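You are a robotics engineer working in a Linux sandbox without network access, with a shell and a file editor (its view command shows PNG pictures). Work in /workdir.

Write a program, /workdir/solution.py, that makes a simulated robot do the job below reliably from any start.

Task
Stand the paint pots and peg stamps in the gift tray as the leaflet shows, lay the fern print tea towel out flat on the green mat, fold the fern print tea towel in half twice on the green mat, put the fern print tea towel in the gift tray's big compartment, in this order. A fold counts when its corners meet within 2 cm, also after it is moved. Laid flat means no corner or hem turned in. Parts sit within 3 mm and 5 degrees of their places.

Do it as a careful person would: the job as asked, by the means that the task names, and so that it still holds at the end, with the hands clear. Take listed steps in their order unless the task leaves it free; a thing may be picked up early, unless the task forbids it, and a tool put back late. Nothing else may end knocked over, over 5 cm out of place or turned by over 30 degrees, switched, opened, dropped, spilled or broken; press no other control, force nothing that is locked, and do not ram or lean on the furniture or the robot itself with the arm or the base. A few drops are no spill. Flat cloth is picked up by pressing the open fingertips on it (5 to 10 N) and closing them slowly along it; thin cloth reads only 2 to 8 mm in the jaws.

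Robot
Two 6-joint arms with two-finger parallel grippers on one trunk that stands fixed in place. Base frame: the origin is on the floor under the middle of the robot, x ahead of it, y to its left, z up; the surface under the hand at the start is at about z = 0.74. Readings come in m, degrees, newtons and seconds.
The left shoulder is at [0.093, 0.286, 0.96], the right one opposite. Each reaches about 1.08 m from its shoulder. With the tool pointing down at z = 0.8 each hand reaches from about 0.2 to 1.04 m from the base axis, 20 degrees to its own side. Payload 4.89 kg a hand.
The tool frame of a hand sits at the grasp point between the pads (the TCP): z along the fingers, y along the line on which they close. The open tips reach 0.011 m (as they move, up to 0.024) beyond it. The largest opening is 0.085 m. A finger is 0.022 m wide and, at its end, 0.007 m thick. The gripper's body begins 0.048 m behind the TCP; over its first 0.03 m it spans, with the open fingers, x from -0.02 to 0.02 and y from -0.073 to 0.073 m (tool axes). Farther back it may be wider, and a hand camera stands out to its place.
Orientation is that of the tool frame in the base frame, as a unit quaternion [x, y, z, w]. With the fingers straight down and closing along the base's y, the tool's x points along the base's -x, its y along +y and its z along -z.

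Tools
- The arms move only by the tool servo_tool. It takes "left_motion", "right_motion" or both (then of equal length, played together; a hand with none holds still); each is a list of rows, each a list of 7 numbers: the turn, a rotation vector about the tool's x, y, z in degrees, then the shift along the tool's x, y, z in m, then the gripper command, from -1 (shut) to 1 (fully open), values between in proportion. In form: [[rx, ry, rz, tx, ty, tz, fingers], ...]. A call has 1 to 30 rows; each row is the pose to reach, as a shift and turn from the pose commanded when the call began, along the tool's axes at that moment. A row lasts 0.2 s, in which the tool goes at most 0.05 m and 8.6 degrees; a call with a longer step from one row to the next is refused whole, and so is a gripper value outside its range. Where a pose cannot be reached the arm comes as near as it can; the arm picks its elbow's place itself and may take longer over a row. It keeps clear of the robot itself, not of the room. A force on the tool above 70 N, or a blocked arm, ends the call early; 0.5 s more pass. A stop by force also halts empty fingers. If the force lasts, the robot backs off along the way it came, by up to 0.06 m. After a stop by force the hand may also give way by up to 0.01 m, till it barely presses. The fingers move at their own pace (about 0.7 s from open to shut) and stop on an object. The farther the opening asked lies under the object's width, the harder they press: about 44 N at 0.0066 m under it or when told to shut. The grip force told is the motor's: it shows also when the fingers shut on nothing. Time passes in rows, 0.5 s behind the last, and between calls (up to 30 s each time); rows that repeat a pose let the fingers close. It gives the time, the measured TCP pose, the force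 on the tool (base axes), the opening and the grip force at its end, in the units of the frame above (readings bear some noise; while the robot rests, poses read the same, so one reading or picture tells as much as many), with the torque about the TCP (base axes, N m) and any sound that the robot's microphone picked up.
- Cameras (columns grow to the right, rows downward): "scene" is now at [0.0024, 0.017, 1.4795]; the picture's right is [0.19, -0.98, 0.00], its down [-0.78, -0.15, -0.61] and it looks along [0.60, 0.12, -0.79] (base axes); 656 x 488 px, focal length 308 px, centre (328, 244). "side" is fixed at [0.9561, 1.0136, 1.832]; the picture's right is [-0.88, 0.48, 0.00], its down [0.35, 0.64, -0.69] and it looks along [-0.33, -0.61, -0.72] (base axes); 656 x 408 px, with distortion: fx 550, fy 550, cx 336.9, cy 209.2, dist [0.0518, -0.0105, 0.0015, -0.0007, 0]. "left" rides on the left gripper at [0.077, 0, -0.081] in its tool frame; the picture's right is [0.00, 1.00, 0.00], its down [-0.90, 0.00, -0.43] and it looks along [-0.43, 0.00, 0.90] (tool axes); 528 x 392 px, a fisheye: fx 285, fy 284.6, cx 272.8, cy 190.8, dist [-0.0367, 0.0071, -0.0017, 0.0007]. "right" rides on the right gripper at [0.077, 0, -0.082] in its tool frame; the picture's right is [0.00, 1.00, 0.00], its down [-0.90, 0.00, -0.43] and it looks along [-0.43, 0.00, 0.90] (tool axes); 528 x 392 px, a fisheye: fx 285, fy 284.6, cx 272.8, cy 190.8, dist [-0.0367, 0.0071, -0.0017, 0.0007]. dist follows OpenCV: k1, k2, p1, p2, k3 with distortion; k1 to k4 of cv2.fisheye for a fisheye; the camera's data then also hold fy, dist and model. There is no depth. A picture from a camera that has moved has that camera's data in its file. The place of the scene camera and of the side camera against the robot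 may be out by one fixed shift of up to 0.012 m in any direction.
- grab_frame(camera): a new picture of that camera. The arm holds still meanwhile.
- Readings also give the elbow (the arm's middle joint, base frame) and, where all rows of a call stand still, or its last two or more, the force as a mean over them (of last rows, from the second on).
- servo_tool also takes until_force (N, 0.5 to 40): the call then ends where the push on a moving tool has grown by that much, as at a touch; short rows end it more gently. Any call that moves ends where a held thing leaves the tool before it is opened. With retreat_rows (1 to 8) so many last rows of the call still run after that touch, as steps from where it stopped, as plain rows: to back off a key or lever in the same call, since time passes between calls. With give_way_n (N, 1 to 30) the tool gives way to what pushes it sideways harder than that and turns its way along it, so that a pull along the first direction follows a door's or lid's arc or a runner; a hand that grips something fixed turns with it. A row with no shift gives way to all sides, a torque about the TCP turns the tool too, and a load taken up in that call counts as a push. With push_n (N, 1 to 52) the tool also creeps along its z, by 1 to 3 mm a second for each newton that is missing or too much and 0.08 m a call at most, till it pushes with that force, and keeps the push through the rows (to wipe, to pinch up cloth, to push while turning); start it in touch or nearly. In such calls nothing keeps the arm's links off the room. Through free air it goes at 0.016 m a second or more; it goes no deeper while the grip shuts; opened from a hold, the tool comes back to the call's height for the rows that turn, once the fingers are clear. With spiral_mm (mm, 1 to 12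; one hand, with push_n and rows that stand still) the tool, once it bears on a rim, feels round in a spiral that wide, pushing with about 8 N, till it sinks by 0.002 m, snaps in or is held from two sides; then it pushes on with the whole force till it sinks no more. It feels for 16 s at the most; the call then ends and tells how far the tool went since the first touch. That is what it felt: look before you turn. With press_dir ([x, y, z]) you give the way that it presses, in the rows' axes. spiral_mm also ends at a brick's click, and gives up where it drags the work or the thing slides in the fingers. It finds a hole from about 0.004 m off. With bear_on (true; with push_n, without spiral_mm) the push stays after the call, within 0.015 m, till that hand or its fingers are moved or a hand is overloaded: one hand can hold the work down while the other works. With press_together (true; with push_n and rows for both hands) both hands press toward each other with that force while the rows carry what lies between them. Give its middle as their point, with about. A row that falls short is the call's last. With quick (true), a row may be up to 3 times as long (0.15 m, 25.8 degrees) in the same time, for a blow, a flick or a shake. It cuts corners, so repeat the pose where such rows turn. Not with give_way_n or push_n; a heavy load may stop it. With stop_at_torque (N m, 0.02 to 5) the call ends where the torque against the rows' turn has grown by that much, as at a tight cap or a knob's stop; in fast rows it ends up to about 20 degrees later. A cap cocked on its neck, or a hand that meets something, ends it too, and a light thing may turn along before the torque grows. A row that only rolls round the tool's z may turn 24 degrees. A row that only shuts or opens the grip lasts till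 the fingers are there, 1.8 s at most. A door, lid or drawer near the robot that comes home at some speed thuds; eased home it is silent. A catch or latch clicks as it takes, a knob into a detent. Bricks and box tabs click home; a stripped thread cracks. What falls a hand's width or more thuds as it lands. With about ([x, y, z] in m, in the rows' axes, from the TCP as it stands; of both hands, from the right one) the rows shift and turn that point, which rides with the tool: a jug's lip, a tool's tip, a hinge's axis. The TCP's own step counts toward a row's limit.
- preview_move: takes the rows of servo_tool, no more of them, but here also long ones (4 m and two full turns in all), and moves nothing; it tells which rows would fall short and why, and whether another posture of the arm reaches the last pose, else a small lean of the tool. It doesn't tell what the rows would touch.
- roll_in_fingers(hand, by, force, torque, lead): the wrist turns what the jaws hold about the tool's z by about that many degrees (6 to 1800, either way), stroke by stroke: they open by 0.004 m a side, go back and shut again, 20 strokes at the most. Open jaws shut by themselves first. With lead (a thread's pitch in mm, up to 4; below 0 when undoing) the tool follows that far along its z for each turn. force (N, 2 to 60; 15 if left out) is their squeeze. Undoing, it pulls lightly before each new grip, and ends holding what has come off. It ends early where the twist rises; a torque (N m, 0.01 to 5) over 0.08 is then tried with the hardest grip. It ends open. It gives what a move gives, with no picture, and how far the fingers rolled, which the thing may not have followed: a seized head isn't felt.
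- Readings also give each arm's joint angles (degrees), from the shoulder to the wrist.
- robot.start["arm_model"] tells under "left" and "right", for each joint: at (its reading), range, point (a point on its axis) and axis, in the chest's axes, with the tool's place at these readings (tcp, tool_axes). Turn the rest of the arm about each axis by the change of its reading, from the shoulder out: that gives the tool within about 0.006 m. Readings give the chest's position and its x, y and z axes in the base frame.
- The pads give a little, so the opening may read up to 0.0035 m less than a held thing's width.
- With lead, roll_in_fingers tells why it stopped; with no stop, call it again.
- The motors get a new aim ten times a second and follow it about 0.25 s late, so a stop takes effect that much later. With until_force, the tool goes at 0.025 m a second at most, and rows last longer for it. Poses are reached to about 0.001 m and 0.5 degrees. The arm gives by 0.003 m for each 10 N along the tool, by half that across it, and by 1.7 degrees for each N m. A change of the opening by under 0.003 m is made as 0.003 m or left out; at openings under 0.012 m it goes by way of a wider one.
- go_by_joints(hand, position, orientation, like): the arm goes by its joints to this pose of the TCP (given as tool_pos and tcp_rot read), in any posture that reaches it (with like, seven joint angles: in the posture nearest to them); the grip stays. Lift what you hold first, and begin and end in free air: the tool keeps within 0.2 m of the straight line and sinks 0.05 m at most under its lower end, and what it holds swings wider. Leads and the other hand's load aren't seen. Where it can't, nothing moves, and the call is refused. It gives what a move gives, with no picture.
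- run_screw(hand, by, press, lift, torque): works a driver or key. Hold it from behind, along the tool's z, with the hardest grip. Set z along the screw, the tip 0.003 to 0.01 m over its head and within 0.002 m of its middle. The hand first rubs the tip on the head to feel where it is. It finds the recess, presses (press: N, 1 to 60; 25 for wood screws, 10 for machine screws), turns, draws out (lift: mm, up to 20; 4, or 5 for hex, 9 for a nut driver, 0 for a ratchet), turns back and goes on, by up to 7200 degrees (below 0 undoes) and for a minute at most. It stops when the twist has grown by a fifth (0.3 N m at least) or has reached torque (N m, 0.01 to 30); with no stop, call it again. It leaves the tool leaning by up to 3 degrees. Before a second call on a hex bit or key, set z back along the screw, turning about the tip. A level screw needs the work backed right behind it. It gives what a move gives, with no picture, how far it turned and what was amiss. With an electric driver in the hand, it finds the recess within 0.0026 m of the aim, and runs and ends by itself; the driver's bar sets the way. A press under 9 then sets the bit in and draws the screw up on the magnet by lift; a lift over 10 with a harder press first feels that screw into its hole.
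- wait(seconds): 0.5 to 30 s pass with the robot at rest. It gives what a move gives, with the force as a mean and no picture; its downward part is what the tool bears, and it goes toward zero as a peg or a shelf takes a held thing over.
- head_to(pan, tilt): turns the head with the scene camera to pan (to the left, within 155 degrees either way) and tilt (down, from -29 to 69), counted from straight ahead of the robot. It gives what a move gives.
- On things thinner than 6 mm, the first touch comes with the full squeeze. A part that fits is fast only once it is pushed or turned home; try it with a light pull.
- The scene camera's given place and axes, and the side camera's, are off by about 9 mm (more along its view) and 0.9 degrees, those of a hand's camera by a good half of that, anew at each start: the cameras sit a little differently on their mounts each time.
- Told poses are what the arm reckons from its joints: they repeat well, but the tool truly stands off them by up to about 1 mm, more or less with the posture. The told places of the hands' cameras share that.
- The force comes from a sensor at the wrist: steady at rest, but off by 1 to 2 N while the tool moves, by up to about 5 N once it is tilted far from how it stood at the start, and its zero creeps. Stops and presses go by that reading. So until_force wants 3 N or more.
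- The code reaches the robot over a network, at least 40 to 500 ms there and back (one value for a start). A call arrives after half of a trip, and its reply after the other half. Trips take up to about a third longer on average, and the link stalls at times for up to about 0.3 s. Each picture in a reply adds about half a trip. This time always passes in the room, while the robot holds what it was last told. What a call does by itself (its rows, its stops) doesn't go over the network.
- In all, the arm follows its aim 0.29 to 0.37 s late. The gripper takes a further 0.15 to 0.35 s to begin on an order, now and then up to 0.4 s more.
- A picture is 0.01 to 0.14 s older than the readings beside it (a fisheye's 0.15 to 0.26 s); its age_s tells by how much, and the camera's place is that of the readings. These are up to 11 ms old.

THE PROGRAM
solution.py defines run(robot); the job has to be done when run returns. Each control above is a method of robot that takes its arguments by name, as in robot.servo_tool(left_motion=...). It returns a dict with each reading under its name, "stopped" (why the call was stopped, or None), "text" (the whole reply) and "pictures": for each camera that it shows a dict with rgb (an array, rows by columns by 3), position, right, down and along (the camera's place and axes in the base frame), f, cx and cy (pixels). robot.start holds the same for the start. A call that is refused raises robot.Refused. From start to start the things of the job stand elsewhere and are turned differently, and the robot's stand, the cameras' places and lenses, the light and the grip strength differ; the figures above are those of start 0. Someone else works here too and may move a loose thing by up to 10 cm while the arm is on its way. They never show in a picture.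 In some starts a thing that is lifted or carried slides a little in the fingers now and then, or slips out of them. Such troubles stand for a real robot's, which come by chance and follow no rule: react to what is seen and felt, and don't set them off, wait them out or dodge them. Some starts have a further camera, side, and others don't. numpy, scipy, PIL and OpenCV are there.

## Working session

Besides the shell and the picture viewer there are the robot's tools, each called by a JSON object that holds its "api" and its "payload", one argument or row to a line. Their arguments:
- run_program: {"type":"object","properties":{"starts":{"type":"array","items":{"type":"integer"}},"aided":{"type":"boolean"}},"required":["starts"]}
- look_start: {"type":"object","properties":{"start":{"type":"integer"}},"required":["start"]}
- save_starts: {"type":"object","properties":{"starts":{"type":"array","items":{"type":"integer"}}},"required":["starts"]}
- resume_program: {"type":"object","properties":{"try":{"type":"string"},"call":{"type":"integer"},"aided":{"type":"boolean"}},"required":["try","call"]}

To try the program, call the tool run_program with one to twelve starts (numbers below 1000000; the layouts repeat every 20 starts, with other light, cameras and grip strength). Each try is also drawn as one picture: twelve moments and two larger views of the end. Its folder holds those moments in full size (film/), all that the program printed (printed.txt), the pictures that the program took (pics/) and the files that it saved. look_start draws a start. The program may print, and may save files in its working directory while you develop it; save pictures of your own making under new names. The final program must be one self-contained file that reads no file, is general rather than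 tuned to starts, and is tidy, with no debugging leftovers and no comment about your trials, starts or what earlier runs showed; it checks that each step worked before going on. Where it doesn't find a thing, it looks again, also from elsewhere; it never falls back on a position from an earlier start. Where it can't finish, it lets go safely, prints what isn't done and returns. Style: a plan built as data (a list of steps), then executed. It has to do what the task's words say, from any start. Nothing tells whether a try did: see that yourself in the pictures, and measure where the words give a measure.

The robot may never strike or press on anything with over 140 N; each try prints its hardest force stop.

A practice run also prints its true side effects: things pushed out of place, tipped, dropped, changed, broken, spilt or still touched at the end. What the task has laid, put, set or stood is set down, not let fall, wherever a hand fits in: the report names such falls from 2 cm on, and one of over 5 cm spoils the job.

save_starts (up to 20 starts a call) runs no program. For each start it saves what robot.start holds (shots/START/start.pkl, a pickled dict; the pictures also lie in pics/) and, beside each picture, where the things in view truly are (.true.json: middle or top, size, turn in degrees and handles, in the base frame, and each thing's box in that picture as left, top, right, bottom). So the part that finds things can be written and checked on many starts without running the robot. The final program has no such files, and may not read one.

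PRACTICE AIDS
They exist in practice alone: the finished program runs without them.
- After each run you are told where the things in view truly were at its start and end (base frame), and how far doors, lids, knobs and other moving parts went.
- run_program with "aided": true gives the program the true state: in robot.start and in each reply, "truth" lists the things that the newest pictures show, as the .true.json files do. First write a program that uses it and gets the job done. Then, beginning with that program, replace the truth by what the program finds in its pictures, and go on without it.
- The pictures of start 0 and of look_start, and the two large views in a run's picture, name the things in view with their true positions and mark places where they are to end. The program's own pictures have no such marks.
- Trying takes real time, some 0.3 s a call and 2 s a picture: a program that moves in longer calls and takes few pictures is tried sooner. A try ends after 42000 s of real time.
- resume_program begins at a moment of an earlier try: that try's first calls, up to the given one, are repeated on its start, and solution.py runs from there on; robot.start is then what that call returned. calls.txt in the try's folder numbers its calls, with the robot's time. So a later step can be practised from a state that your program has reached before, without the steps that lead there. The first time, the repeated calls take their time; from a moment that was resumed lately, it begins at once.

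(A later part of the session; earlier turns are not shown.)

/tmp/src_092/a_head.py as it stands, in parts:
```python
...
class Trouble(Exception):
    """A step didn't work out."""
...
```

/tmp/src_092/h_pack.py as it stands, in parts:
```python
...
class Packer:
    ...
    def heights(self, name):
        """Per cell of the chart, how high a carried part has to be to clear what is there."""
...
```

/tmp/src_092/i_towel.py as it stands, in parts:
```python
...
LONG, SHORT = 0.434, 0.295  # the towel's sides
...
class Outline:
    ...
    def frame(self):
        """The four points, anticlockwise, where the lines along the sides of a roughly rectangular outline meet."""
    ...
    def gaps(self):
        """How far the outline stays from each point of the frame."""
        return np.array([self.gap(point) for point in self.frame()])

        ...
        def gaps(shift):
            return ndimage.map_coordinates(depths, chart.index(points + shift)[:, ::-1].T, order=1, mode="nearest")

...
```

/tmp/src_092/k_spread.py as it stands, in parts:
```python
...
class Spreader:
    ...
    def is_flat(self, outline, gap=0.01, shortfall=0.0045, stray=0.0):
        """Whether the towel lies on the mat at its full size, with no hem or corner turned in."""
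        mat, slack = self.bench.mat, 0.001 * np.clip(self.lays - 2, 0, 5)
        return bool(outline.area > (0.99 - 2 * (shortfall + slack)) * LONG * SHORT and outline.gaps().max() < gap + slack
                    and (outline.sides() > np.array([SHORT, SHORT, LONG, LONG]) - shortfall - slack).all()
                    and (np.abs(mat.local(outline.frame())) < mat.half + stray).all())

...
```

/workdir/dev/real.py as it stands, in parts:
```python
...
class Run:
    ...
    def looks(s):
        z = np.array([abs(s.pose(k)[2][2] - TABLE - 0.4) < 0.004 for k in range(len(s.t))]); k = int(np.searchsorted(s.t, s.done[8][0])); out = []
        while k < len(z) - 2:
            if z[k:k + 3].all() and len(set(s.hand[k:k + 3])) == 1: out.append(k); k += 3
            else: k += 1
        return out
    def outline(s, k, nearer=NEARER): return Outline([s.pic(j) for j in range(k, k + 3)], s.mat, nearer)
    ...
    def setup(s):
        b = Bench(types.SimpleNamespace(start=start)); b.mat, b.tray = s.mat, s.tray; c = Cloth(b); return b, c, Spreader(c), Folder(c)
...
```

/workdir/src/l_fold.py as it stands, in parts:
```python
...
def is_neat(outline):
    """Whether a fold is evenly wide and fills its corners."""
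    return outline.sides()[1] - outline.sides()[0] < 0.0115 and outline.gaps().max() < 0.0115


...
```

```bash
cd /workdir && cat src/k_spread* && cat dev/t_fl.py
```

```text
# ---------------------------------------------------------------- spreading the towel

LAYS = 4  # how often the open towel is laid before it is taken by one corner again
OPEN = 0.86 * LONG * SHORT  # the area from which the towel's four sides show

Move = collections.namedtuple("Move", "cost grips then")  # pinches by hand, and what is done with them


class Spreader:
    """Goes hand over hand from corner to corner till the towel lies open, then lays it by a long hem till it is flat."""

    def __init__(self, cloth):
        self.cloth, self.bench = cloth, cloth.bench
        self.chance = np.random.default_rng(0)
        self.sequels = None  # lists the moves for the free hand while the other one holds on
        self.shunned = []
        self.lays = self.lays_in_a_row = self.strokes_left = 0

    def is_flat(self, outline, gap=0.01, shortfall=0.0045, stray=0.0):
        """Whether the towel lies on the mat at its full size, with no hem or corner turned in."""
        mat, slack = self.bench.mat, 0.001 * np.clip(self.lays - 2, 0, 5)
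        return bool(outline.area > (0.99 - 2 * (shortfall + slack)) * LONG * SHORT and outline.gaps().max() < gap + slack
                    and (outline.sides() > np.array([SHORT, SHORT, LONG, LONG]) - shortfall - slack).all()
                    and (np.abs(mat.local(outline.frame())) < mat.half + stray).all())

    def doubt(self, corner):
        """The cost of relying on a corner; chance keeps a choice that leads nowhere from being made again and again."""
        shunned = sum(distance(corner.tip, spot) < 0.09 for spot in self.shunned)
        return min(corner.flaw, 4) + 3 * shunned + self.chance.uniform(0, 0.4)

    def any_corners(self, outline, hands):
        """Moves that begin anew, with the towel hanging from one corner."""
        for corner in outline.corners:
            for hand in hands:
                across = SIDE[hand] * self.bench.mat.local(corner.tip)[1] < 0
                cost = 20 + self.doubt(corner) - 8 * distance(corner.tip, outline.centre) + across
                yield Move(cost, {hand: Grip.across_corner(corner)}, self.hang)

    def far_ends(self, outline, holder):
        """Moves that take the corner which hung lowest."""
        for corner in outline.corners:
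            length = distance(at(corner.tip, TABLE), self.cloth.tips(holder))
            yield Move(10 + self.doubt(corner) / 2 - 30 * length, {OTHER[holder]: Grip.across_corner(corner)}, self.lay_by_diagonal)

    def hem_ends(self, outline, holder):
        """Moves that take a neighbour of the corner held, or both ends of another hem: best a long one that nothing covers."""
        held, by_long_hem = self.cloth.tips(holder), functools.partial(self.lay_by_hem, longest=LONG - 0.044)
        for corner in outline.corners:
            length, on_top = distance(at(corner.tip, TABLE), held), outline.on_top(corner, held[:2])
            cost = self.doubt(corner) + min(abs(length - 0.38) / 0.05 + 4 * (0.9 - on_top), 2 + abs(length - 0.26) / 0.04)
            if cost < 6.5:
                then = by_long_hem if on_top > 0.8 and length < 0.41 else self.lay_by_hem
                yield Move(cost, {OTHER[holder]: Grip.across_corner(corner)}, then)
            for end in (end for end in outline.corners if distance(end.tip, held[:2]) > 0.36):
                length, on_top = distance(corner.tip, end.tip), outline.on_top(corner, end.tip)
                if 0.33 < length < 0.46 and on_top > 0.67:
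                    cost = self.doubt(corner) / 2 + self.doubt(end) / 8 + 4 * (0.95 - on_top)
                    yield Move(cost, {holder: Grip.across_corner(corner), OTHER[holder]: Grip.across_corner(end)}, by_long_hem)

    def long_hems(self, outline):
        """Moves that lay the open towel once more, best by the long hem whose corners are bare."""
        frame = outline.frame()
        for first, last in zip(frame, np.roll(frame, -1, 0)):
            along, grips = unit(last - first), {}
            if abs(along[1]) < 0.8 or distance(first, last) < LONG - 0.07:
                continue
            cost = float(along[1] < 0) + self.chance.uniform(0, 0.5)
            for end, way in ((first, along), (last, -along)):
                corner = outline.corner_near(end)
                flaw = min(corner.flaw, 4) + distance(corner.tip, end) / 0.015
                grip = Grip.at_corner(corner.tip, way, left_of(along)) if flaw < 3.5 else Grip.across_corner(corner)
                grips["left" if way[1] < 0 else "right"], cost = grip, cost + flaw
            yield Move(cost, grips, functools.partial(self.lay_flat, away=np.sign(along[1])))

    def is_feasible(self, move):
        """Whether the pinches lie on the mat, within reach and clear of the tray and the other hand; turns them to suit the move."""
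        cloth, mat, tray = self.cloth, self.bench.mat, self.bench.tray
        if len({*move.grips, *cloth.held}) == 2:
            left, right = (move.grips[h].spot if h in move.grips else cloth.tips(h)[:2] for h in HANDS)
            if distance(left, right) < 0.17 or left[1] - right[1] < 0.05:
                return False
            for hand, grip in move.grips.items():
                grip.yaw = wrap(heading(left - right) - 90 - 25 * SIDE[hand])
        return all((np.abs(mat.local(grip.start)) < mat.half + 0.005).all() and (np.abs(tray.local(grip.start)) > tray.half + 0.04).any()
                   and cloth.stance(hand, grip) is not None for hand, grip in move.grips.items())

    def hand_over(self, keeper):
        if OTHER[keeper] in self.cloth.held:
            self.shunned = [self.cloth.tips(OTHER[keeper])[:2]]
            self.cloth.release(OTHER[keeper])

    def hang(self, keeper):
        self.hand_over(keeper)
        self.cloth.trail(keeper)
        self.sequels, self.shunned, self.lays_in_a_row = self.far_ends, [], 0

    def lay_by_diagonal(self, keeper):
        if self.cloth.hoist() < 0.32:
            return self.hang(keeper)
        self.lay_triangle(keeper)

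    def lay_triangle(self, keeper):
        """Leaves the towel folded along a diagonal, with its other two corners standing out."""
        self.cloth.lay_out(1, 0.265, [0.1, 0.0])
        self.hand_over(keeper)
        self.sequels = self.hem_ends

    def lay_by_hem(self, keeper, longest=0.44):
        """Draws the towel out toward the robot, which bares its far corners; the hands' spread tells which side they hold."""
        cloth = self.cloth
        spread = cloth.hoist(longest)
        if spread > 0.41:
            self.lay_triangle(keeper)
        elif spread > 0.29:
            cloth.lay_out(-1, 0.275, [-0.155, 0.0])
            cloth.release(*HANDS)
        else:
            cloth.lay_out(-1, 0.28, [-0.21, -0.08 * SIDE[keeper]], floor=0.12)
            self.hand_over(keeper)
            cloth.swing(self.bench.mat.point([-0.19, 0.2 * SIDE[keeper]]), 0.1)
            self.sequels = self.hem_ends

    def lay_flat(self, keeper, away):
        cloth = self.cloth
        if not 0.29 < cloth.hoist(LONG) < LONG - 0.015:
            return self.hang(keeper)
        cloth.lay_out(away, SHORT - 2 * INSET, [away * (SHORT / 2 - INSET) - 0.018, 0.0])
        cloth.smooth_out()
        self.count_lay()
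        self.strokes_left = 3

    def count_lay(self):
        self.lays, self.lays_in_a_row, self.strokes_left = self.lays + 1, self.lays_in_a_row + 1, 0

    def inside_short_hem(self, hand, inset):
        """The line across the towel that runs that far inside the short hem on one hand's side."""
        middle, outward = self.cloth.side(90 * SIDE[hand])
        return middle - inset * outward, left_of(outward)

    def needs_turning_over(self, outline):
        """Whether something is turned under that a pinch would only press in, and the near hem is fit to lay the towel by."""
        (near, outward), sides = self.cloth.side(180), outline.sides()
        spots = [crossing((near, left_of(outward)), self.inside_short_hem(hand, 0.04)) for hand in HANDS]
        fit = (outline.area > OPEN and distance(*spots) > LONG - 0.13 and outward[0] < -0.95
               and sides[:2].mean() > SHORT - 0.027 and max(map(outline.gap, [near, *spots])) < 0.008)
        return fit and self.lays_in_a_row < LAYS and (self.lays_in_a_row > 0 or sides[3] < LONG - 0.01)

    def turn_over(self):
        """Slides the near hem over the table's edge and lays the towel by it, which brings up what was turned under."""
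        cloth, mat = self.cloth, self.bench.mat
        self.count_lay()
        (near, outward), ahead, inset = cloth.side(180), direction(mat.yaw), OVERHANG + 0.018
        line = near - inset * outward, left_of(outward)
        grips = {hand: Grip(crossing(line, self.inside_short_hem(hand, 0.06)), line[1], -outward, centred=True) for hand in HANDS}
        middle, aside = np.clip(-mat.centre[1], -0.025, 0.025), distance(*(grip.spot for grip in grips.values())) / 2 + 0.001
        cloth.slide(grips, (*(cloth.edge(middle + SIDE[hand] * aside)[0] + (inset - OVERHANG) * ahead for hand in HANDS), 0.0))
        cloth.look(NEARER)
        spots = {hand: crossing(cloth.edge(), self.inside_short_hem(hand, 0.04)) for hand in HANDS}
        cloth.clasp(spots, ahead, OVERHANG, closer=0.005, lean=30)
        cloth.hoist(LONG)
        end = np.array([SHORT / 2 - 0.04, 0.0])
        cloth.lay_out(1, SHORT - 0.02, end - [0.01, 0.0])
        cloth.swing(mat.point(end), 0.014, lean=-25 * ahead, step=0.01)
        cloth.release(*HANDS, opening=0.03)
        self.strokes_left = 3

    def iron(self, outline):
        """Irons the corners of the far hem, then of the near one, then of the worse one or the one that draws the towel onto the mat."""
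        mat, frame, grips = self.bench.mat, outline.frame(), {}
        ahead, local = mat.local(frame)[:, 0], mat.local(frame) - mat.local(frame.mean(0))
        last = -ahead.mean() if np.abs(ahead).max() > mat.half[0] else local[outline.gaps().argmax(), 0]
        hem = {3: 1, 2: -1, 1: last}[self.strokes_left]
        self.strokes_left -= 1
        for k in np.flatnonzero(hem * local[:, 0] > 0):
            inward = unit(unit(frame[k - 1] - frame[k]) + unit(frame[k - 3] - frame[k]))
            grips["left" if local[k, 1] > 0 else "right"] = Grip(frame[k] + max(0.055, 2 * outline.gaps()[k] + 0.02) * inward, inward, inward, centred=True, span=0.016)
        if len(grips) == 2 and self.is_feasible(Move(0, grips, None)):
            self.cloth.iron(grips)

    def advance(self):
        """Looks, and makes the next move; tells whether the towel lies flat."""
        cloth = self.cloth
        holder = next(iter(cloth.held), None)
        if holder and self.sequels is None:
            self.hang(holder)
        outline = cloth.look() if holder else cloth.find()
        if holder and outline.area > OPEN:
            cloth.release(holder)
            return False
        if holder:
            moves = [*self.sequels(outline, holder), *self.any_corners(outline, [OTHER[holder]])]
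        elif self.strokes_left < 2 and self.is_flat(outline):
            return True
        elif self.strokes_left and self.is_flat(outline, gap=0.026, shortfall=0.04, stray=0.03):
            self.iron(outline)
            return False
        elif self.needs_turning_over(outline):
            self.turn_over()
            return False
        else:
            moves = [*self.any_corners(outline, HANDS)]
            moves += self.long_hems(outline) if outline.area > 0.8 * OPEN and self.lays_in_a_row < LAYS else []
        move = next(filter(self.is_feasible, sorted(moves, key=lambda move: move.cost)), None)
        if move is None:
            self.sequels = None
            raise Trouble("no corner of the towel is within reach")
        keeper = list(move.grips)[-1]
        if holder in move.grips:
            cloth.release(holder)
        if len(move.grips) + len(cloth.held) == 1:
            self.bench.park(OTHER[keeper])
        self.shunned += [grip.start for grip in move.grips.values()]
        self.strokes_left = 0
        cloth.pinch(move.grips)
        self.sequels, self.shunned = None, []
        move.then(keeper)
        return False

    def spread(self):
        """Lays the towel out flat on the mat."""
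        cloth, troubles = self.cloth, 0
        self.sequels, self.shunned, self.lays_in_a_row = None, [], 0
        while self.bench.has_time():
            try:
                if self.advance():
                    return
                troubles = 0
            except Trouble as trouble:
                print(f"{trouble}; looking again")
                troubles += 1
                cloth.free_empty_hands()
                if troubles % 3 == 0 or len(cloth.held) == 2:
                    cloth.put_down()
                elif troubles % 3 == 2:
                    self.sequels = None
        raise Trouble("the towel doesn't lie flat")


from real import *
for d in sorted(glob.glob('runs/' + sys.argv[1])):
    try: r = Run(d); L = r.looks()
    except Exception as e: continue
    for t, what in r.done:
        if what.startswith('lay the towel'):
            k = max(j for j in L if r.t[j] <= t + 1); o = r.outline(k, 0.0); F = o.frame()
            h = [o.heights[np.linalg.norm(o.points - p, axis=1) < 0.025].mean() for p in F]
            print(d[-3:], t, k, o.sides() * 1000, ' '.join(f'{g * 1000:4.1f}/{x * 1000:3.1f}' for g, x in zip(o.gaps(), h)), 'sum %.1f' % (1000 * max(o.gaps() + h)))
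```

```bash
cd /workdir && cat src/l_fold*
```

```text
# ---------------------------------------------------------------- folding the towel and putting it in the tray

DEEP = 0.029  # the overhang of the twice folded towel's open end, where the fingers have to reach four layers
CREASE_SPANS = 0.04, 0.07  # the openings from which the first crease is pinched up, in turn from one attempt to the next
REFOLD = 1000  # seconds that are allowed for spreading and folding the towel once more


def fits(outline, width, length):
    """Whether an outline is a rectangle whose sides lie within the (least, most) of a width and a length."""
    least, most = np.array([width, width, length, length]).T
    return bool((least < outline.sides()).all() and (outline.sides() < most).all() and outline.gaps().max() < 0.02)


def is_strip(outline):
    ends = side_lengths([outline.corner_near(point).tip for point in outline.frame()])[:2]
    return fits(outline, (0.126, 0.158), (0.41, 0.452)) and ends.max() < 0.162


def is_quarter(outline):
    return fits(outline, (0.128, 0.165), (0.186, 0.231))


def is_neat(outline):
    """Whether a fold is evenly wide and fills its corners."""
    return outline.sides()[1] - outline.sides()[0] < 0.0115 and outline.gaps().max() < 0.0115


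def is_stowed(points):
    """Whether the towel's points, in the tray's axes, fill a quarter's rectangle inside the big compartment."""
    if len(points) < 100 or (np.abs(points - COMPARTMENT) > COMPARTMENT_HALF + 0.01).any(1).mean() > 0.005:
        return False
    width, length = sorted(cv2.minAreaRect(points.astype(np.float32))[1])
    return 0.128 < width < 0.178 and 0.195 < length < 0.242 and cv2.contourArea(cv2.convexHull(points.astype(np.float32))) > 0.88 * width * length


class Folder:
    """Folds by pinching up both ends of the middle line and drawing the hanging halves onto the mat together."""

    def __init__(self, cloth):
        self.cloth, self.rig, self.bench = cloth, cloth.rig, cloth.bench
        self.spans = itertools.cycle(CREASE_SPANS)

    def aside(self):
        """How far to the left on the mat the strip lies, where both arms reach its ends."""
        centre = self.bench.mat.centre
        return min(np.interp(centre[0], [0.68, 0.78], [0.0, 0.08]) - centre[1], 0.14)

    def accepts(self, shape, outline):
        """Whether an outline has a shape; while there is time to fold the towel anew, it has to be neat as well."""
        return shape(outline) and (is_neat(outline) or not self.bench.has_time(REFOLD))

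    def inspect(self, shape, nearer=NEARER):
        if not self.accepts(shape, self.cloth.look(nearer)):
            raise Trouble("the corners of the fold don't meet")

    def overhang(self):
        """How far the towel's near side stands out over the table's edge."""
        return (self.cloth.edge()[0] - self.cloth.side(180)[0]) @ direction(self.bench.mat.yaw)

    def to_edge(self, overhang):
        """Slides the towel till its near side stands out about that far over the table's edge, unless it does so already."""
        cloth, ahead = self.cloth, direction(self.bench.mat.yaw)
        if abs(self.overhang() - overhang) > 0.012:
            (near, outward), inset = cloth.side(180), max(overhang, self.overhang()) + 0.016
            grip = Grip(near - inset * outward, left_of(outward), -outward, centred=True, span=0.075)
            cloth.slide({"left": grip}, (cloth.edge(self.aside())[0] + (inset - overhang) * ahead, 0.0))
            cloth.look(NEARER)

    def first(self):
        """Brings the long hems together, and lays the strip lengthwise with its near end out over the table's edge."""
        cloth, mat, span = self.cloth, self.bench.mat, next(self.spans)
        (left, outward), (right, _) = cloth.side(90), cloth.side(-90)
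        cloth.pinch({hand: Grip(end - 0.016 * SIDE[hand] * outward, left_of(outward), -SIDE[hand] * outward, True, heading(outward), span)
                     for hand, end in zip(HANDS, (left, right) + 0.004 * left_of(outward))})
        spread, depth, edge = cloth.spread(), (SHORT - span) / 2, -mat.half[0] - MARGIN
        cloth.swing(cloth.middle(), 0.03)
        cloth.stretch(spread + 0.025)
        cloth.swing(cloth.middle(), depth + 0.04, rest=2)
        cloth.swing(mat.point([edge - 0.04, 0.0]), depth + 0.04, wrap(mat.yaw + 90 - heading(cloth.bar())))
        cloth.swing(mat.point([edge - 0.04, 0.0]), 0.025, rest=2)
        cloth.swing(mat.point([edge + depth + 0.055, 0.0]), 0.018, step=0.015)
        ahead, aside = edge + LONG / 2, self.aside() + 0.0575 - depth
        lean = np.interp(mat.centre[0], [0.68, 0.76], [12.5, 0.0]) * direction(mat.yaw + 90)
        cloth.swing(mat.point([edge + depth + 0.08, 0.0]), depth + 0.045, step=0.015)
        cloth.swing(mat.point([ahead, aside + depth + 0.0645]), depth + 0.045, -90, lean=lean, rest=2)
        for to_go, height in ((depth + 0.0625, depth + 0.02), (depth - 0.0325, depth - 0.014), (0.022, 0.036), (0.004, 0.018)):
            cloth.swing(mat.point([ahead, aside + to_go]), height, lean=lean, step=0.015)
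        cloth.swing(mat.point([ahead - OVERHANG, aside]), 0.014, lean=0.6 * lean + 17 * direction(mat.yaw + 90), step=0.008)
        cloth.release(*HANDS, opening=0.026)
        self.inspect(is_strip)

    def far_end_shift(self, far, way, drawn):
        """How far the strip's far end lies off the place it was drawn to, as both hands see it."""
        shifts = [self.cloth.outline.shift(self.rig.picture(hand), far + SIDE[hand] * SHORT / 5 * left_of(way), self.bench.mat, drawn, 0.04)
                  for hand in HANDS]
        return np.mean([shift for shift in shifts if shift is not None] or [np.zeros(2)], axis=0)

    def second(self):
        """Takes the strip's near end, draws the strip in and lays that end on the far one."""
        cloth, mat = self.cloth, self.bench.mat
        self.to_edge(OVERHANG)
        (far, onward), (left, outward), (right, inward) = cloth.side(0), cloth.side(90), cloth.side(-90)
        way, edge = left_of(unit(inward - 3 * outward)), cloth.edge()
        spots = {"left": crossing((left - 0.016 * outward, way), edge), "right": crossing((right - 0.014 * inward, way), edge)}
        cloth.clasp(spots, direction(mat.yaw), OVERHANG)
        skew = wrap(heading(way) + 90 - heading(cloth.bar()))
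        reach = (far + SHORT / 8 * left_of(onward) - cloth.middle()[:2]) @ way
        drawn = (np.clip(0.8 - mat.centre[0], 0.05, 0.11) - mat.local(far)[0]) * way
        start, half = cloth.middle()[:2] + drawn, reach - LONG / 2 - 0.011
        cloth.swing(start, 0.012, lean=25 * way, step=0.015)
        for along, height, lean in ((0.5, 0.48, 15), (1.0, 0.82, 0)):
            cloth.swing(start + along * half * way, 0.018 + height * half, skew / 2, lean=lean * way, step=0.02, rest=1)
        shift = self.far_end_shift(far, way, drawn)
        askew = np.degrees(shift @ left_of(way) / LONG)
        for along, height, lean in ((1.6, 0.44, -15), (1.95, 0.14, -25), (2.06, 0.0, -30)):
            spot = start + along * half * way + min(along - 0.8, 1) * shift
            cloth.swing(spot, 0.018 + height * half, (skew + askew) / 3, lean=lean * way, step=0.02)
        cloth.release(*HANDS, opening=0.03)
        self.inspect(is_quarter, 0.0)

    def turn_round(self):
        """Turns the folded towel round on the mat, and slides its open end out over the table's edge."""
        cloth, mat, outward = self.cloth, self.bench.mat, self.cloth.side(180)[1]
        middle, length = cloth.outline.frame().mean(0), cloth.outline.sides()[2:].mean()
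        aside, half_turn = np.clip(mat.local(middle)[1], -0.08, 0.08), wrap(mat.yaw + 180 - heading(outward)) - 180
        pivot, goal = mat.point([-0.085, aside]), mat.point([length / 2 - DEEP - mat.half[0] - MARGIN, aside])
        grip = Grip(middle, outward, left_of(outward), centred=True, yaw=90.0, span=0.075)
        cloth.slide({"left": grip}, (pivot, 0.0), (pivot, half_turn / 2), (pivot, half_turn / 2), (goal, 0.0))

    def way_in(self):
        """The way along the big compartment in which the towel is drawn in, and how the fingers lean back toward it."""
        middle, onward = self.bench.tray.point(COMPARTMENT), direction(90 + wrap(self.bench.tray.yaw - 90, 180))

        def run_up(way):
            return self.cloth.aloft("left", at(middle - 0.29 * way, TABLE + 0.2), heading(-way) + 90, 8 * way)

        ways = [way for way in (onward, -onward) if not self.rig.meets_body("left", *run_up(way))] or [onward]
        for way, angle in itertools.product(ways, (35, 28, 20)):
            axes = leaning(-angle * way) @ tool(heading(-way) + 90)
            if self.rig.room("left", at(middle + 0.125 * way, TABLE + 0.1), axes) > 12:
                return way, -angle * way
        return ways[0], -12 * ways[0]

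    def stow(self):
        """Clamps the open end, which keeps the corners together, and draws the towel over the rim into the big compartment."""
        cloth, mat, tray = self.cloth, self.bench.mat, self.bench.tray
        (way, lean), ahead, depth = self.way_in(), direction(mat.yaw), LONG / 2 - DEEP + 0.005
        rim = tray.point(COMPARTMENT) - tray.half[0] * way
        self.inspect(is_quarter)
        self.to_edge(DEEP - 0.004)
        cloth.clasp({"left": crossing(cloth.side(180), cloth.edge()) - 0.01 * left_of(ahead)}, ahead, DEEP, closer=0.005, dip=0.036)
        cloth.swing(cloth.middle()[:2] + 0.3 * depth * ahead, 0.5 * depth, lean=-10 * ahead, step=0.02)
        cloth.swing(cloth.middle()[:2] + 0.3 * depth * ahead, depth + 0.07, lean=-12 * ahead, step=0.02)
        cloth.swing(rim - 0.15 * way, depth + 0.07, heading(-way) - mat.yaw, lean=8 * way, rest=3)
        for along, height in ((-0.145, depth + 0.005), (-0.04, depth - 0.035), (0.04, 0.08), (0.13, 0.055)):
            cloth.swing(rim + along * way, height, lean=8 * way, step=0.015)
        cloth.swing(rim + 0.18 * way, 0.03, step=0.015)
        cloth.swing(tray.point(COMPARTMENT) + (depth - LONG / 4 - 0.006) * way, 0.021, lean=lean, step=0.012)
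        cloth.release("left", opening=0.024)
        picture, points, _ = cloth.look_at_tray()
        if not is_stowed(tray.local(points)) or is_creased(picture, points):
            raise Trouble("the towel doesn't lie neatly in the big compartment")
```

```bash
cd /workdir && cat src/i_towel.py && cat src/m_plan.py && sed -n 1,40p src/g_bench.py
```

```text
# ---------------------------------------------------------------- seeing the towel

LONG, SHORT = 0.434, 0.295  # the towel's sides
FERN_PITCH = np.array([LONG / 4, SHORT / 2])  # the print has two rows of four ferns
PACE = 0.002  # spacing of an outline's points
MARGIN = 0.04  # from the mat to the table's front edge


def is_white(colour, balance):
    """Where an image is neutral in colour, except where that comes from overexposed wood."""
    red, green, blue = np.moveaxis(colour, -1, 0)
    bright = (green > 247) & (blue > 0.78 * green) & (blue < 243 * balance[2])
    glare = ndimage.binary_propagation(opened(bright & (blue < 0.83 * green), 2), mask=bright)
    return (red > 0.88 * green) & (red < 1.14 * green) & (blue > 0.82 * green) & (blue < 1.08 * green) & ~glare


def towel_at_tray(picture, tray, mat):
    """The points of the largest white patch in or beside the tray, and how deep each lies inside its edge."""
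    chart = Chart(tray.point(COMPARTMENT), 0.3, 0.002)
    colour = chart.view(picture, smooth(picture), TRAY_FLOOR + 0.004)
    in_tray = (np.abs(tray.local(chart.points)) < tray.half + 0.01).all(-1)
    ahead = mat.local(chart.points)[..., 0]
    white = is_white(colour, picture.balance) & (colour[..., 1] > np.percentile(colour[in_tray, 1], 30)) & (in_tray | (np.abs(ahead) < mat.half[0] + 0.02))
    patch = ndimage.binary_fill_holes(closed(largest(opened(white, 2)), 6))
    return chart.points[patch], ndimage.distance_transform_edt(patch)[patch] * chart.cell


def is_creased(picture, points):
    """Whether the plain cloth among a folded towel's points shows a dark line, as a corner that is turned back does."""
    chart = Chart(points.mean(0), 0.15, 0.001)
    colour = chart.view(picture, smooth(picture, 1.0), TRAY_FLOOR + 0.004)
    hull = cv2.fillConvexPoly(np.zeros(colour.shape[:2], np.uint8), cv2.convexHull(chart.index(points).astype(np.int32)), 1)
    inner, grey, tint = ndimage.distance_transform_edt(hull) > 14, colour.mean(-1), colour[..., 0] / np.maximum(colour[..., 1], 1)
    plain = ndimage.distance_transform_edt(np.abs(tint / np.median(tint[inner]) - 1) < 0.05) > 5
    return largest(inner & plain & (grey < 0.95 * ndimage.grey_closing(grey, size=13))).sum() > 170


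def towel_mask(picture, chart, mat):
    """Where a picture shows the towel on a chart of the table top, and where it shows anything at all."""
    colour = chart.view(picture, smooth(picture, 0.6), TABLE)
    seen = chart.view(picture, picture.clear.astype(np.float32), TABLE) > 0.99
    red, green, blue = np.moveaxis(colour, -1, 0)
    on_mat = (np.abs(mat.local(chart.points)) < mat.half - 0.003).all(-1)
    bare = is_mat(colour) & (blue < 0.885 * green)
    level = np.median(green[bare & on_mat & seen]) if (bare & on_mat & seen).any() else 80.0
    white = is_white(colour, picture.balance) & (green > 0.95 * level)
    teal = (red < 0.9 * green) & (blue > 0.885 * green) & (green > 0.8 * level)
    brown = (red > 1.1 * green) & (red < 1.8 * green) & (blue + 0.36 * red > 1.21 * green) & (blue < 0.9 * green) & (green > 0.6 * level)
    cloth = np.where(on_mat, ~bare & (colour.max(-1) > 0.4 * level), white | teal | brown) & seen
    beyond = -mat.half[0] - MARGIN - mat.local(chart.points)[..., 0]
    brink = chart.points + (beyond[..., None] + 0.005) * direction(mat.yaw)
    floor = (beyond > 0.05) | (white & (green < 0.7 * chart.lookup(green, brink)))
    cloth &= (beyond < 0) | (chart.lookup(ndimage.binary_dilation(cloth | ~seen, iterations=3), brink) & ~floor)
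    labels, count = ndimage.label(opened(closed(opened(cloth, 1), 1), 2))
    pieces = 1 + np.flatnonzero(ndimage.sum(white & on_mat, labels, 1 + np.arange(count)) * chart.cell ** 2 > 0.001)
    return ndimage.binary_fill_holes(np.isin(labels, pieces)), seen


def resample(ring):
    """A closed line with its points evenly spaced."""
    ring = np.r_[ring, ring[:1]]
    steps = np.r_[0, np.cumsum(np.linalg.norm(np.diff(ring[:, :2], axis=0), axis=1))]
    marks = np.linspace(0, steps[-1], int(steps[-1] / PACE), endpoint=False)
    return np.stack([np.interp(marks, steps, column) for column in ring.T], -1)


def fit_line(points):
    """Middle, direction (from the first point to the last) and scatter of the line through points."""
    middle = points.mean(0)
    way = np.linalg.svd(points - middle, full_matrices=False)[2][0]
    way = way * np.sign(way @ (points[-1] - points[0]) + 1e-12)
    return middle, way, float(np.std((points - middle) @ left_of(way)))


def crossing(line, other):
    """Where two lines, each given by a point and a direction, meet."""
    return line[0] + line[1] * ((other[0] - line[0]) @ left_of(other[1])) / (line[1] @ left_of(other[1]))


def side_lengths(polygon):
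    return np.sort(np.linalg.norm(polygon - np.roll(polygon, 1, 0), axis=1))


def signed_depth(mask):
    """How many cells each cell lies inside a mask's edge; below zero outside."""
    depth = ndimage.distance_transform_edt(mask) - ndimage.distance_transform_edt(~mask)
    return depth - 0.5 * np.sign(depth)


class Corner:
    """A bend of the outline: its tip, the ways along both edges, and how unlike a bare corner of the towel it is."""

    def __init__(self, outline, index):
        arcs = [outline.arc(index + way * 4, index + way * 20) for way in (1, -1)]
        (first, ahead, scatter), (second, behind, other_scatter) = (fit_line(arc[:, :2]) for arc in arcs)
        self.angle = (heading(behind) - heading(ahead)) % 360
        self.inward = direction(heading(ahead) + self.angle / 2)
        self.tip = outline.points[index]
        if 25 < self.angle < 155:
            self.tip = crossing((first, ahead), (second, behind))
        self.height = max(float(np.mean(arc[:, 2])) for arc in arcs)
        self.flaw = (abs(self.angle - 90) / 15 + max(self.height - 0.003, 0) / 0.008 + max(scatter, other_scatter) / 0.002
                     + max(distance(self.tip, outline.points[index]) - 0.004, 0) / 0.005)


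class Outline:
    """The towel's outline from above, anticlockwise, with the height of the edge from its shift between views."""

    def __init__(self, pictures, mat, nearer=0.0):
        chart = self.chart = Chart(mat.point([-nearer / 2, 0.0]), mat.half + [0.028 + nearer / 2, 0.07], 0.0012)
        masks, seen = (np.array(layers) for layers in zip(*(towel_mask(p, chart, mat) for p in pictures)))
        self.mask = ndimage.binary_fill_holes(largest(2 * masks.sum(0) >= np.maximum(seen.sum(0), 1)))
        if self.mask.sum() * chart.cell ** 2 < 0.004:
            raise Trouble("the towel isn't to be seen")
        ring = max(cv2.findContours(self.mask.astype(np.uint8), cv2.RETR_EXTERNAL, cv2.CHAIN_APPROX_NONE)[0], key=len)[::-1, 0]
        ring = resample(ndimage.gaussian_filter1d(chart.point(ring), 1.5, axis=0, mode="wrap"))
        tangents = np.roll(ring, -2, 0) - np.roll(ring, 2, 0)
        normals = tangents[:, ::-1] * [1, -1] / np.maximum(np.linalg.norm(tangents, axis=1, keepdims=True), 1e-9)
        cells = chart.index(ring)[:, ::-1].T
        shifts, slopes, weights = [], [], []
        for picture, mask, clear in zip(pictures, masks, seen):
            shifts.append(ndimage.map_coordinates(signed_depth(mask), cells, order=1, mode="nearest") * chart.cell)
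            slopes.append(((ring - picture.place[:2]) * normals).sum(1) / (picture.place[2] - TABLE))
            margin = chart.lookup(ndimage.distance_transform_edt(clear), ring) * chart.cell
            weights.append(margin > np.abs(shifts[-1]) + 0.004)
        shifts, slopes, weights = np.array(shifts), np.array(slopes), np.array(weights) + 1e-6
        shift, slope = (np.average(values, axis=0, weights=weights) for values in (shifts, slopes))
        moments = [ndimage.gaussian_filter1d((weights * (slopes - slope) * values).sum(0), 2, mode="wrap")
                   for values in (shifts - shift, slopes - slope)]
        heights = np.clip(moments[0] / (moments[1] + 0.003), 0, 0.06)
        ring = resample(np.c_[ring + normals * (shift - heights * slope)[:, None], heights])
        self.points, self.heights = ring[:, :2], ring[:, 2]
        self.area = cv2.contourArea(self.points.astype(np.float32))
        self.centre = chart.points[self.mask].mean(0)
        self.corners = self.find_corners()
        red, green, _ = np.moveaxis([chart.view(picture, smooth(picture, 0.6), TABLE + 0.005) for picture in pictures], -1, 0)
        inner, tint = np.array([ndimage.binary_erosion(mask, iterations=3) for mask in masks]), red / np.maximum(green, 1)
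        self.ferns = chart.points[2 * (inner & (np.abs(tint / np.median(tint[inner]) - 1) > 0.12)).sum(0) > inner.sum(0)]

    def arc(self, first, last):
        """The points from one index to another, with their heights."""
        indices = np.arange(first, last, 1 if last > first else -1) % len(self.points)
        return np.c_[self.points[indices], self.heights[indices]]

    def find_corners(self):
        """The convex bends, the most corner-like first."""
        ahead, behind = (np.roll(self.points, way, 0) - self.points for way in (-8, 8))
        bend = ahead[:, 0] * behind[:, 1] - ahead[:, 1] * behind[:, 0]
        angles = np.degrees(np.arctan2(bend, (ahead * behind).sum(1))) % 360
        peaks = np.flatnonzero((angles == ndimage.minimum_filter1d(angles, 13, mode="wrap")) & (angles < 150))
        return sorted((Corner(self, index) for index in peaks), key=lambda corner: corner.flaw)

    def frame(self):
        """The four points, anticlockwise, where the lines along the sides of a roughly rectangular outline meet."""
        box = cv2.boxPoints(cv2.minAreaRect(self.points.astype(np.float32))).astype(float)
        box = sorted(box, key=lambda point: heading(point - box.mean(0)))
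        lines = []
        for first, last in zip(box, np.roll(box, -1, 0)):
            along, inward = ((self.points - first) @ way for way in (unit(last - first), left_of(unit(last - first))))
            side = self.points[(np.abs(along / distance(first, last) - 0.5) < 0.42) & (inward < 0.04)]
            lines.append(fit_line(side if len(side) > 10 else np.array([first, last])))
        return np.array([crossing(lines[k - 1], lines[k]) for k in range(4)])

    def sides(self):
        """The lengths of the frame's sides, the shortest first."""
        return side_lengths(self.frame())

    def gap(self, point):
        return np.linalg.norm(self.points - point, axis=1).min()

    def gaps(self):
        """How far the outline stays from each point of the frame."""
        return np.array([self.gap(point) for point in self.frame()])

    def on_top(self, corner, end):
        """The share of the print that fits the grid of ferns, if the layer with a long hem from a corner to an end is uppermost."""
        side, bearing, shares = np.sign(corner.inward @ left_of(end - corner.tip)), heading(end - corner.tip), [0.0]
        bearing += np.clip(wrap(heading(corner.inward) - 45 * side - bearing), -10, 10) / 2
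        for along in (direction(bearing + slant) for slant in (-3, 0, 3)):
            local = (self.ferns - corner.tip) @ np.array([along, side * left_of(along)]).T
            local = local[((local > 0) & (local < [LONG, SHORT])).all(1)]
            if len(local):
                shares.append(np.mean(np.linalg.norm(local % FERN_PITCH - FERN_PITCH / 2, axis=1) < 0.04))
        return max(shares)

    def corner_near(self, point):
        return min(self.corners, key=lambda corner: distance(corner.tip, point))

    def shift(self, picture, spot, mat, moved=0.0, most=0.015):
        """How far the outline around a spot is off in a closer picture, beyond a known move; None if it doesn't fit."""
        spot = spot + moved
        chart = Chart(spot, 0.2, 0.001)
        mask, seen = towel_mask(picture, chart, mat)
        points = picture.on_plane(picture.project(at(self.points + moved, TABLE + self.heights)), TABLE)
        margin = ndimage.distance_transform_edt(np.pad(seen, 1))[1:-1, 1:-1] * chart.cell
        points = points[chart.lookup(margin, points) > 0.012]
        if len(points) < 20 or not mask.any():
            return None
        weights = np.exp(-np.linalg.norm(points - spot, axis=1) / 0.06)
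        depths = signed_depth(mask) * chart.cell

        def gaps(shift):
            return ndimage.map_coordinates(depths, chart.index(points + shift)[:, ::-1].T, order=1, mode="nearest")

        shift = least_squares(lambda s: np.r_[weights * gaps(s), 0.1 * s], np.zeros(2), x_scale=0.01, loss="soft_l1", f_scale=0.001).x
        return shift if np.average(np.abs(gaps(shift)), weights=weights) < 0.008 and np.linalg.norm(shift) < most else None


# ---------------------------------------------------------------- the plan

SETBACKS = 10  # how many failed steps are made good before the robot gives up

Step = collections.namedtuple("Step", "what action needs", defaults=[None])  # needs tests the towel's outline


def make_plan(bench, cloth):
    packer, spreader, folder = Packer(bench), Spreader(cloth), Folder(cloth)
    strip, quarter = (functools.partial(folder.accepts, shape) for shape in (is_strip, is_quarter))
    return [
        Step("find the mat and the tray", bench.get_bearings),
        *(Step(f"stand the {name} in its hole", functools.partial(packer.pack, name)) for name in HOLES),
        Step("check that every part sits in its hole", packer.review),
        Step("lay the towel out flat on the mat", spreader.spread),
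        Step("fold the towel in half", folder.first, spreader.is_flat),
        Step("fold the towel in half again", folder.second, strip),
        Step("turn the towel's open end to the table's edge", folder.turn_round, quarter),
        Step("find the tray again", packer.review, quarter),
        Step("put the towel in the big compartment", folder.stow, quarter),
        Step("take the hands away", bench.stand_back)]


def recover(plan, index, bench, cloth):
    """Lets go after a failed step, and gives the latest step up to it for which the towel is fit."""
    outline = None
    with contextlib.suppress(Trouble):
        cloth.put_down()
        bench.let_go()
        outline = cloth.look(NEARER) if plan[index].needs else None
    while plan[index].needs and not (outline and plan[index].needs(outline)):
        index -= 1
    return index


def run(robot):
    bench = Bench(robot)
    cloth = Cloth(bench)
    plan, index, setbacks = make_plan(bench, cloth), 0, 0
    while index < len(plan):
        try:
            plan[index].action()
            print(f"Done at {bench.rig.reading['t']:.0f} s: {plan[index].what}.")
            index += 1
        except Trouble as trouble:
            print(f"Couldn't {plan[index].what}: {trouble}.")
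            index, setbacks = recover(plan, index, bench, cloth), setbacks + 1
            if setbacks > SETBACKS or not bench.has_time():
                break
    print("Not done: " + "; ".join(step.what for step in plan[index:]) + "." if plan[index:] else "The job is done.")
# ---------------------------------------------------------------- getting one's bearings

SIDE = {"left": 1, "right": -1}
OTHER = {"left": "right", "right": "left"}
CRUISE = TABLE + 0.15  # a height of the TCP that clears everything on the table
WALL = 0.59  # how far to the right of the mat's middle a wrist meets the wall
PATIENCE = 3000  # seconds, after which no failed step is begun anew


class Bench:
    """The robot at its table, and what it knows of the things on it."""

    def __init__(self, robot):
        self.rig = Rig(robot)
        self.mat = self.tray = None
        self.loose = {}
        self.packed = []

    def has_time(self, seconds=0.0):
        return self.rig.reading["t"] - self.rig.robot.start["t"] + seconds < PATIENCE

    def get_bearings(self):
        """Finds the mat, calibrates the hand cameras on its edges and finds the tray."""
        rig, views, mat = self.rig, {h: [] for h in HANDS}, None
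        for ahead, aside in ((0.6, 0.33), (0.75, 0.22), (0.5, 0.22)):
            rig.move(rest=1, **{h: ([ahead, SIDE[h] * aside, 1.1], tool(0, -15), WIDE) for h in HANDS})
            for hand in HANDS:
                views[hand].append(rig.picture(hand))
            mat = sight_mat(views["left"] + views["right"])
            if mat is not None and mat.half.min() > 0.16:
                break
        if mat is None:
            raise Trouble("the green mat isn't to be seen")
        for back, aside, height, yaw, pitch in ((0.06, 0.2, 0.24, 0, -15), (0.1, 0.22, 0.17, 80, -10), (0.1, 0.22, 0.17, -80, -10)):
            rig.move(rest=1, **{h: (at(mat.point([-back, SIDE[h] * aside]), TABLE + height), tool(SIDE[h] * yaw, pitch))
                                for h in HANDS})
            for hand in HANDS:
                views[hand].append(rig.picture(hand))
        for hand in HANDS:
            rig.balance[hand] = white_balance(views[hand], mat)
```

```bash
cd /workdir && cp -r src /tmp/src_093 && python - <<'E'
import re
p='src/i_towel.py'; s=open(p).read()
s=s.replace('''    def on_top(self, corner, end):''','''    def curls(self):
        """How far each corner is curled back: its gap, and the height at which its edge stands."""
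        spans = [np.linalg.norm(self.points - point, axis=1) for point in self.frame()]
        return np.array([span.min() + self.heights[span < max(0.025, span.min() + 0.005)].mean() for span in spans])

    def on_top(self, corner, end):''',1)
open(p,'w').write(s)
p='src/k_spread.py'; s=open(p).read()
s=s.replace('def is_flat(self, outline, gap=0.01, shortfall=0.0045, stray=0.0):','def is_flat(self, outline, gap=0.01, curl=0.015, shortfall=0.0045, stray=0.0):',1)
s=s.replace('''        return bool(outline.area > (0.99 - 2 * (shortfall + slack)) * LONG * SHORT and outline.gaps().max() < gap + slack
''','''        return bool(outline.area > (0.99 - 2 * (shortfall + slack)) * LONG * SHORT
                    and outline.gaps().max() < gap + slack and outline.curls().max() < curl + slack / 2
''',1)
s=s.replace('self.is_flat(outline, gap=0.026, shortfall=0.04, stray=0.03)','self.is_flat(outline, gap=0.026, curl=0.1, shortfall=0.04, stray=0.03)',1)
s=s.replace('local[outline.gaps().argmax(), 0]','local[outline.curls().argmax(), 0]',1)
open(p,'w').write(s)
E
diff -r /tmp/src_093 src; sed -n 1,60p dev/real.py; ls runs | tail -20
```

```text
diff -r /tmp/src_093/i_towel.py src/i_towel.py
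174a175,179
>     def curls(self):
>         """How far each corner is curled back: its gap, and the height at which its edge stands."""
>         spans = [np.linalg.norm(self.points - point, axis=1) for point in self.frame()]
>         return np.array([span.min() + self.heights[span < max(0.025, span.min() + 0.005)].mean() for span in spans])
> 
diff -r /tmp/src_093/k_spread.py src/k_spread.py
19c19
<     def is_flat(self, outline, gap=0.01, shortfall=0.0045, stray=0.0):
---
>     def is_flat(self, outline, gap=0.01, curl=0.015, shortfall=0.0045, stray=0.0):
22c22,23
<         return bool(outline.area > (0.99 - 2 * (shortfall + slack)) * LONG * SHORT and outline.gaps().max() < gap + slack
---
>         return bool(outline.area > (0.99 - 2 * (shortfall + slack)) * LONG * SHORT
>                     and outline.gaps().max() < gap + slack and outline.curls().max() < curl + slack / 2
171c172
<         last = -ahead.mean() if np.abs(ahead).max() > mat.half[0] else local[outline.gaps().argmax(), 0]
---
>         last = -ahead.mean() if np.abs(ahead).max() > mat.half[0] else local[outline.curls().argmax(), 0]
194c195
<         elif self.strokes_left and self.is_flat(outline, gap=0.026, shortfall=0.04, stray=0.03):
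---
>         elif self.strokes_left and self.is_flat(outline, gap=0.026, curl=0.1, shortfall=0.04, stray=0.03):
"""Offline access to the pictures of a run of the real program."""
import sys, json, glob, re, os, pickle, types; sys.path.insert(0, '/workdir/dev')
from lib import *
g = {}; exec(''.join(open(f).read() for f in sorted(glob.glob('/workdir/src/[a-x]_*.py'))), g); globals().update(g)
start = pickle.load(open('/workdir/shots/0/start.pkl', 'rb'))
np.set_printoptions(precision=0, suppress=True, linewidth=200)
class Run:
    def __init__(s, d):
        s.d = d; s.files = sorted((f for f in glob.glob(d + '/pics/*.png') if not os.path.basename(f).startswith('000')), key=lambda f: int(os.path.basename(f).split('_')[0]))
        G = [l.split() for l in open(d + '/calls.txt') if 'grab_frame' in l]; s.call = [int(l[0]) for l in G]; s.t = np.array([float(l[1]) for l in G]); assert len(G) == len(s.files), (len(G), len(s.files))
        s.hand = [f.split('_')[-1][:-4] for f in s.files]; s.mount = {h: np.zeros(6) for h in HANDS}; s.bal = {h: np.ones(3) for h in HANDS}
        s.done = [(int(m.group(1)), m.group(2)) for m in re.finditer(r'Done at (\d+) s: (.*)\.', open(d + '/printed.txt').read())]
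        c = '/tmp/cal_' + os.path.basename(d) + '.pkl'
        if not os.path.exists(c):
            views = {h: [s.pic(k) for k in range(len(s.t)) if s.t[k] < s.done[0][0] + 1 and s.hand[k] == h] for h in HANDS}
            mat = sight_mat(views['left'][:-3] + views['right'][:-3])
            for h in HANDS:
                s.bal[h] = white_balance(views[h], mat)
                for p in views[h]: p.balance = s.bal[h]
            mat, mount, _ = calibrate(views, mat); tray = sight_tray(views['left'], mat.point([0, 0.4])); pickle.dump((mat.__dict__, mount, s.bal, (tray.centre, tray.yaw)), open(c, 'wb'))
        m, s.mount, s.bal, t = pickle.load(open(c, 'rb')); s.mat = Mat.__new__(Mat); s.mat.__dict__.update(m); s.tray = Tray(*t)
    def pose(s, k):
        j = json.load(open(s.files[k][:-3] + 'json')); C = np.array([j['right'], j['down'], j['along']]).T
        axes = Rotation.from_matrix(C @ np.array([[0, 1, 0], [-.903, 0, -.43], [-.43, 0, .903]])).as_matrix(); return np.array(j['position']) - axes @ CAMERA, axes, np.array(j['position'])
    def pic(s, k, width=WIDE):
        p = Picture(raw(s.files[k]), s.mount[s.hand[k]], s.bal[s.hand[k]]); p.hide_gripper(*s.pose(k)[:2], width); return p
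    def looks(s):
        z = np.array([abs(s.pose(k)[2][2] - TABLE - 0.4) < 0.004 for k in range(len(s.t))]); k = int(np.searchsorted(s.t, s.done[8][0])); out = []
        while k < len(z) - 2:
            if z[k:k + 3].all() and len(set(s.hand[k:k + 3])) == 1: out.append(k); k += 3
            else: k += 1
        return out
    def outline(s, k, nearer=NEARER): return Outline([s.pic(j) for j in range(k, k + 3)], s.mat, nearer)
    def top(s, k, centre, half, cell=0.001, z=TABLE + 0.003, text=''):
        ch = Chart(centre, np.array(half), cell); p = s.pic(k); im = np.ascontiguousarray(np.clip(ch.view(p, p.rgb.astype(np.float32), z), 0, 255).astype(np.uint8).transpose(1, 0, 2)[::-1, ::-1])
        cv2.putText(im, f'{s.t[k]:.0f}s c{s.call[k]} {text}', (2, 11), 0, 0.4, (255, 255, 0)); return im
    def setup(s):
        b = Bench(types.SimpleNamespace(start=start)); b.mat, b.tray = s.mat, s.tray; c = Cloth(b); return b, c, Spreader(c), Folder(c)
def sheet(ims, cols, f='/workdir/dev/m.png'):
    h, w = max(i.shape[0] for i in ims), max(i.shape[1] for i in ims); W = np.zeros((h * -(-len(ims) // cols), w * cols, 3), np.uint8)
    for n, i in enumerate(ims): W[h * (n // cols):h * (n // cols) + i.shape[0], w * (n % cols):w * (n % cols) + i.shape[1]] = i
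    Image.fromarray(W).save(f)
092_start209
092_start210
092_start211
092_start212
092_start213
092_start216
092_start218
092_start219
093_start180
093_start182
093_start185
093_start188
093_start195
093_start207
093_start209
093_start210
093_start212
093_start213
093_start218
093_start219
```

```bash
cd /workdir && python - <<'E'
p='src/l_fold.py'; s=open(p).read()
s=s.replace('''            raise Trouble("the corners of the fold don't meet")
''','''            raise Trouble("the corners of the fold don't meet")
        if not is_neat(self.cloth.outline):
            print("The fold is uneven and its corners may not meet, but there is no time left to fold anew.")
''',1)
open(p,'w').write(s)
E
grep -n "self.outline" src/j_cloth.py | head; cat > dev/t_fl2.py <<'E'
from real import *
from multiprocessing import Pool
def one(d):
    out = []
    try: r = Run(d); L = r.looks()
    except Exception as e: return [d + ' ' + repr(e)]
    b, c, sp, fo = r.setup()
    for t, what in r.done:
        if what.startswith('lay the towel'):
            k = max(j for j in L if r.t[j] <= t + 1); o = r.outline(k, 0.0)
            out.append(f'{d[-3:]} {t} curls {o.curls() * 1000} flat {sp.is_flat(o)} loose {sp.is_flat(o, gap=0.026, curl=0.1, shortfall=0.04, stray=0.03)}')
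    return out
with Pool(6) as p:
    for o in p.map(one, sorted(glob.glob('runs/' + sys.argv[1]))): print(*o, sep='\n')
E
time timeout 200 python dev/t_fl2.py '092_*'; nproc
```

```text
46:        self.outline = None
63:        self.outline = Outline(pictures, mat, nearer)
64:        return self.outline
68:        frame, way = self.outline.frame(), direction(self.bench.mat.yaw + angle)
87:                return self.outline
136:        shift = self.outline.shift(rig.picture(hand), grip.start, self.bench.mat)
201 1133 curls [ 3.  3. 15.  5.] flat False loose True
201 2308 curls [ 7.  6. 22.  4.] flat False loose True
204 870 curls [6. 4. 3. 5.] flat True loose True
207 1288 curls [4. 7. 9. 6.] flat True loose True
207 1800 curls [ 5.  7.  4. 10.] flat True loose True
207 2346 curls [4. 7. 5. 5.] flat True loose True
208 1292 curls [4. 6. 3. 8.] flat True loose True
209 777 curls [5. 9. 4. 6.] flat True loose True
210 869 curls [5. 3. 4. 6.] flat True loose True
211 836 curls [10.  8.  5.  7.] flat True loose True
212 751 curls [3. 6. 2. 2.] flat True loose True
213 650 curls [4. 2. 2. 4.] flat True loose True
216 1061 curls [4. 7. 3. 1.] flat True loose True
218 706 curls [ 6. 14.  5.  5.] flat True loose True
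219 965 curls [6. 6. 5. 7.] flat True loose True
219 1362 curls [ 9.  9.  7. 10.] flat True loose True
219 1679 curls [4. 3. 4. 8.] flat True loose True
219 2282 curls [3. 7. 6. 6.] flat True loose True
2
real	0m7.137s
user	0m8.859s
sys	0m1.776s
```

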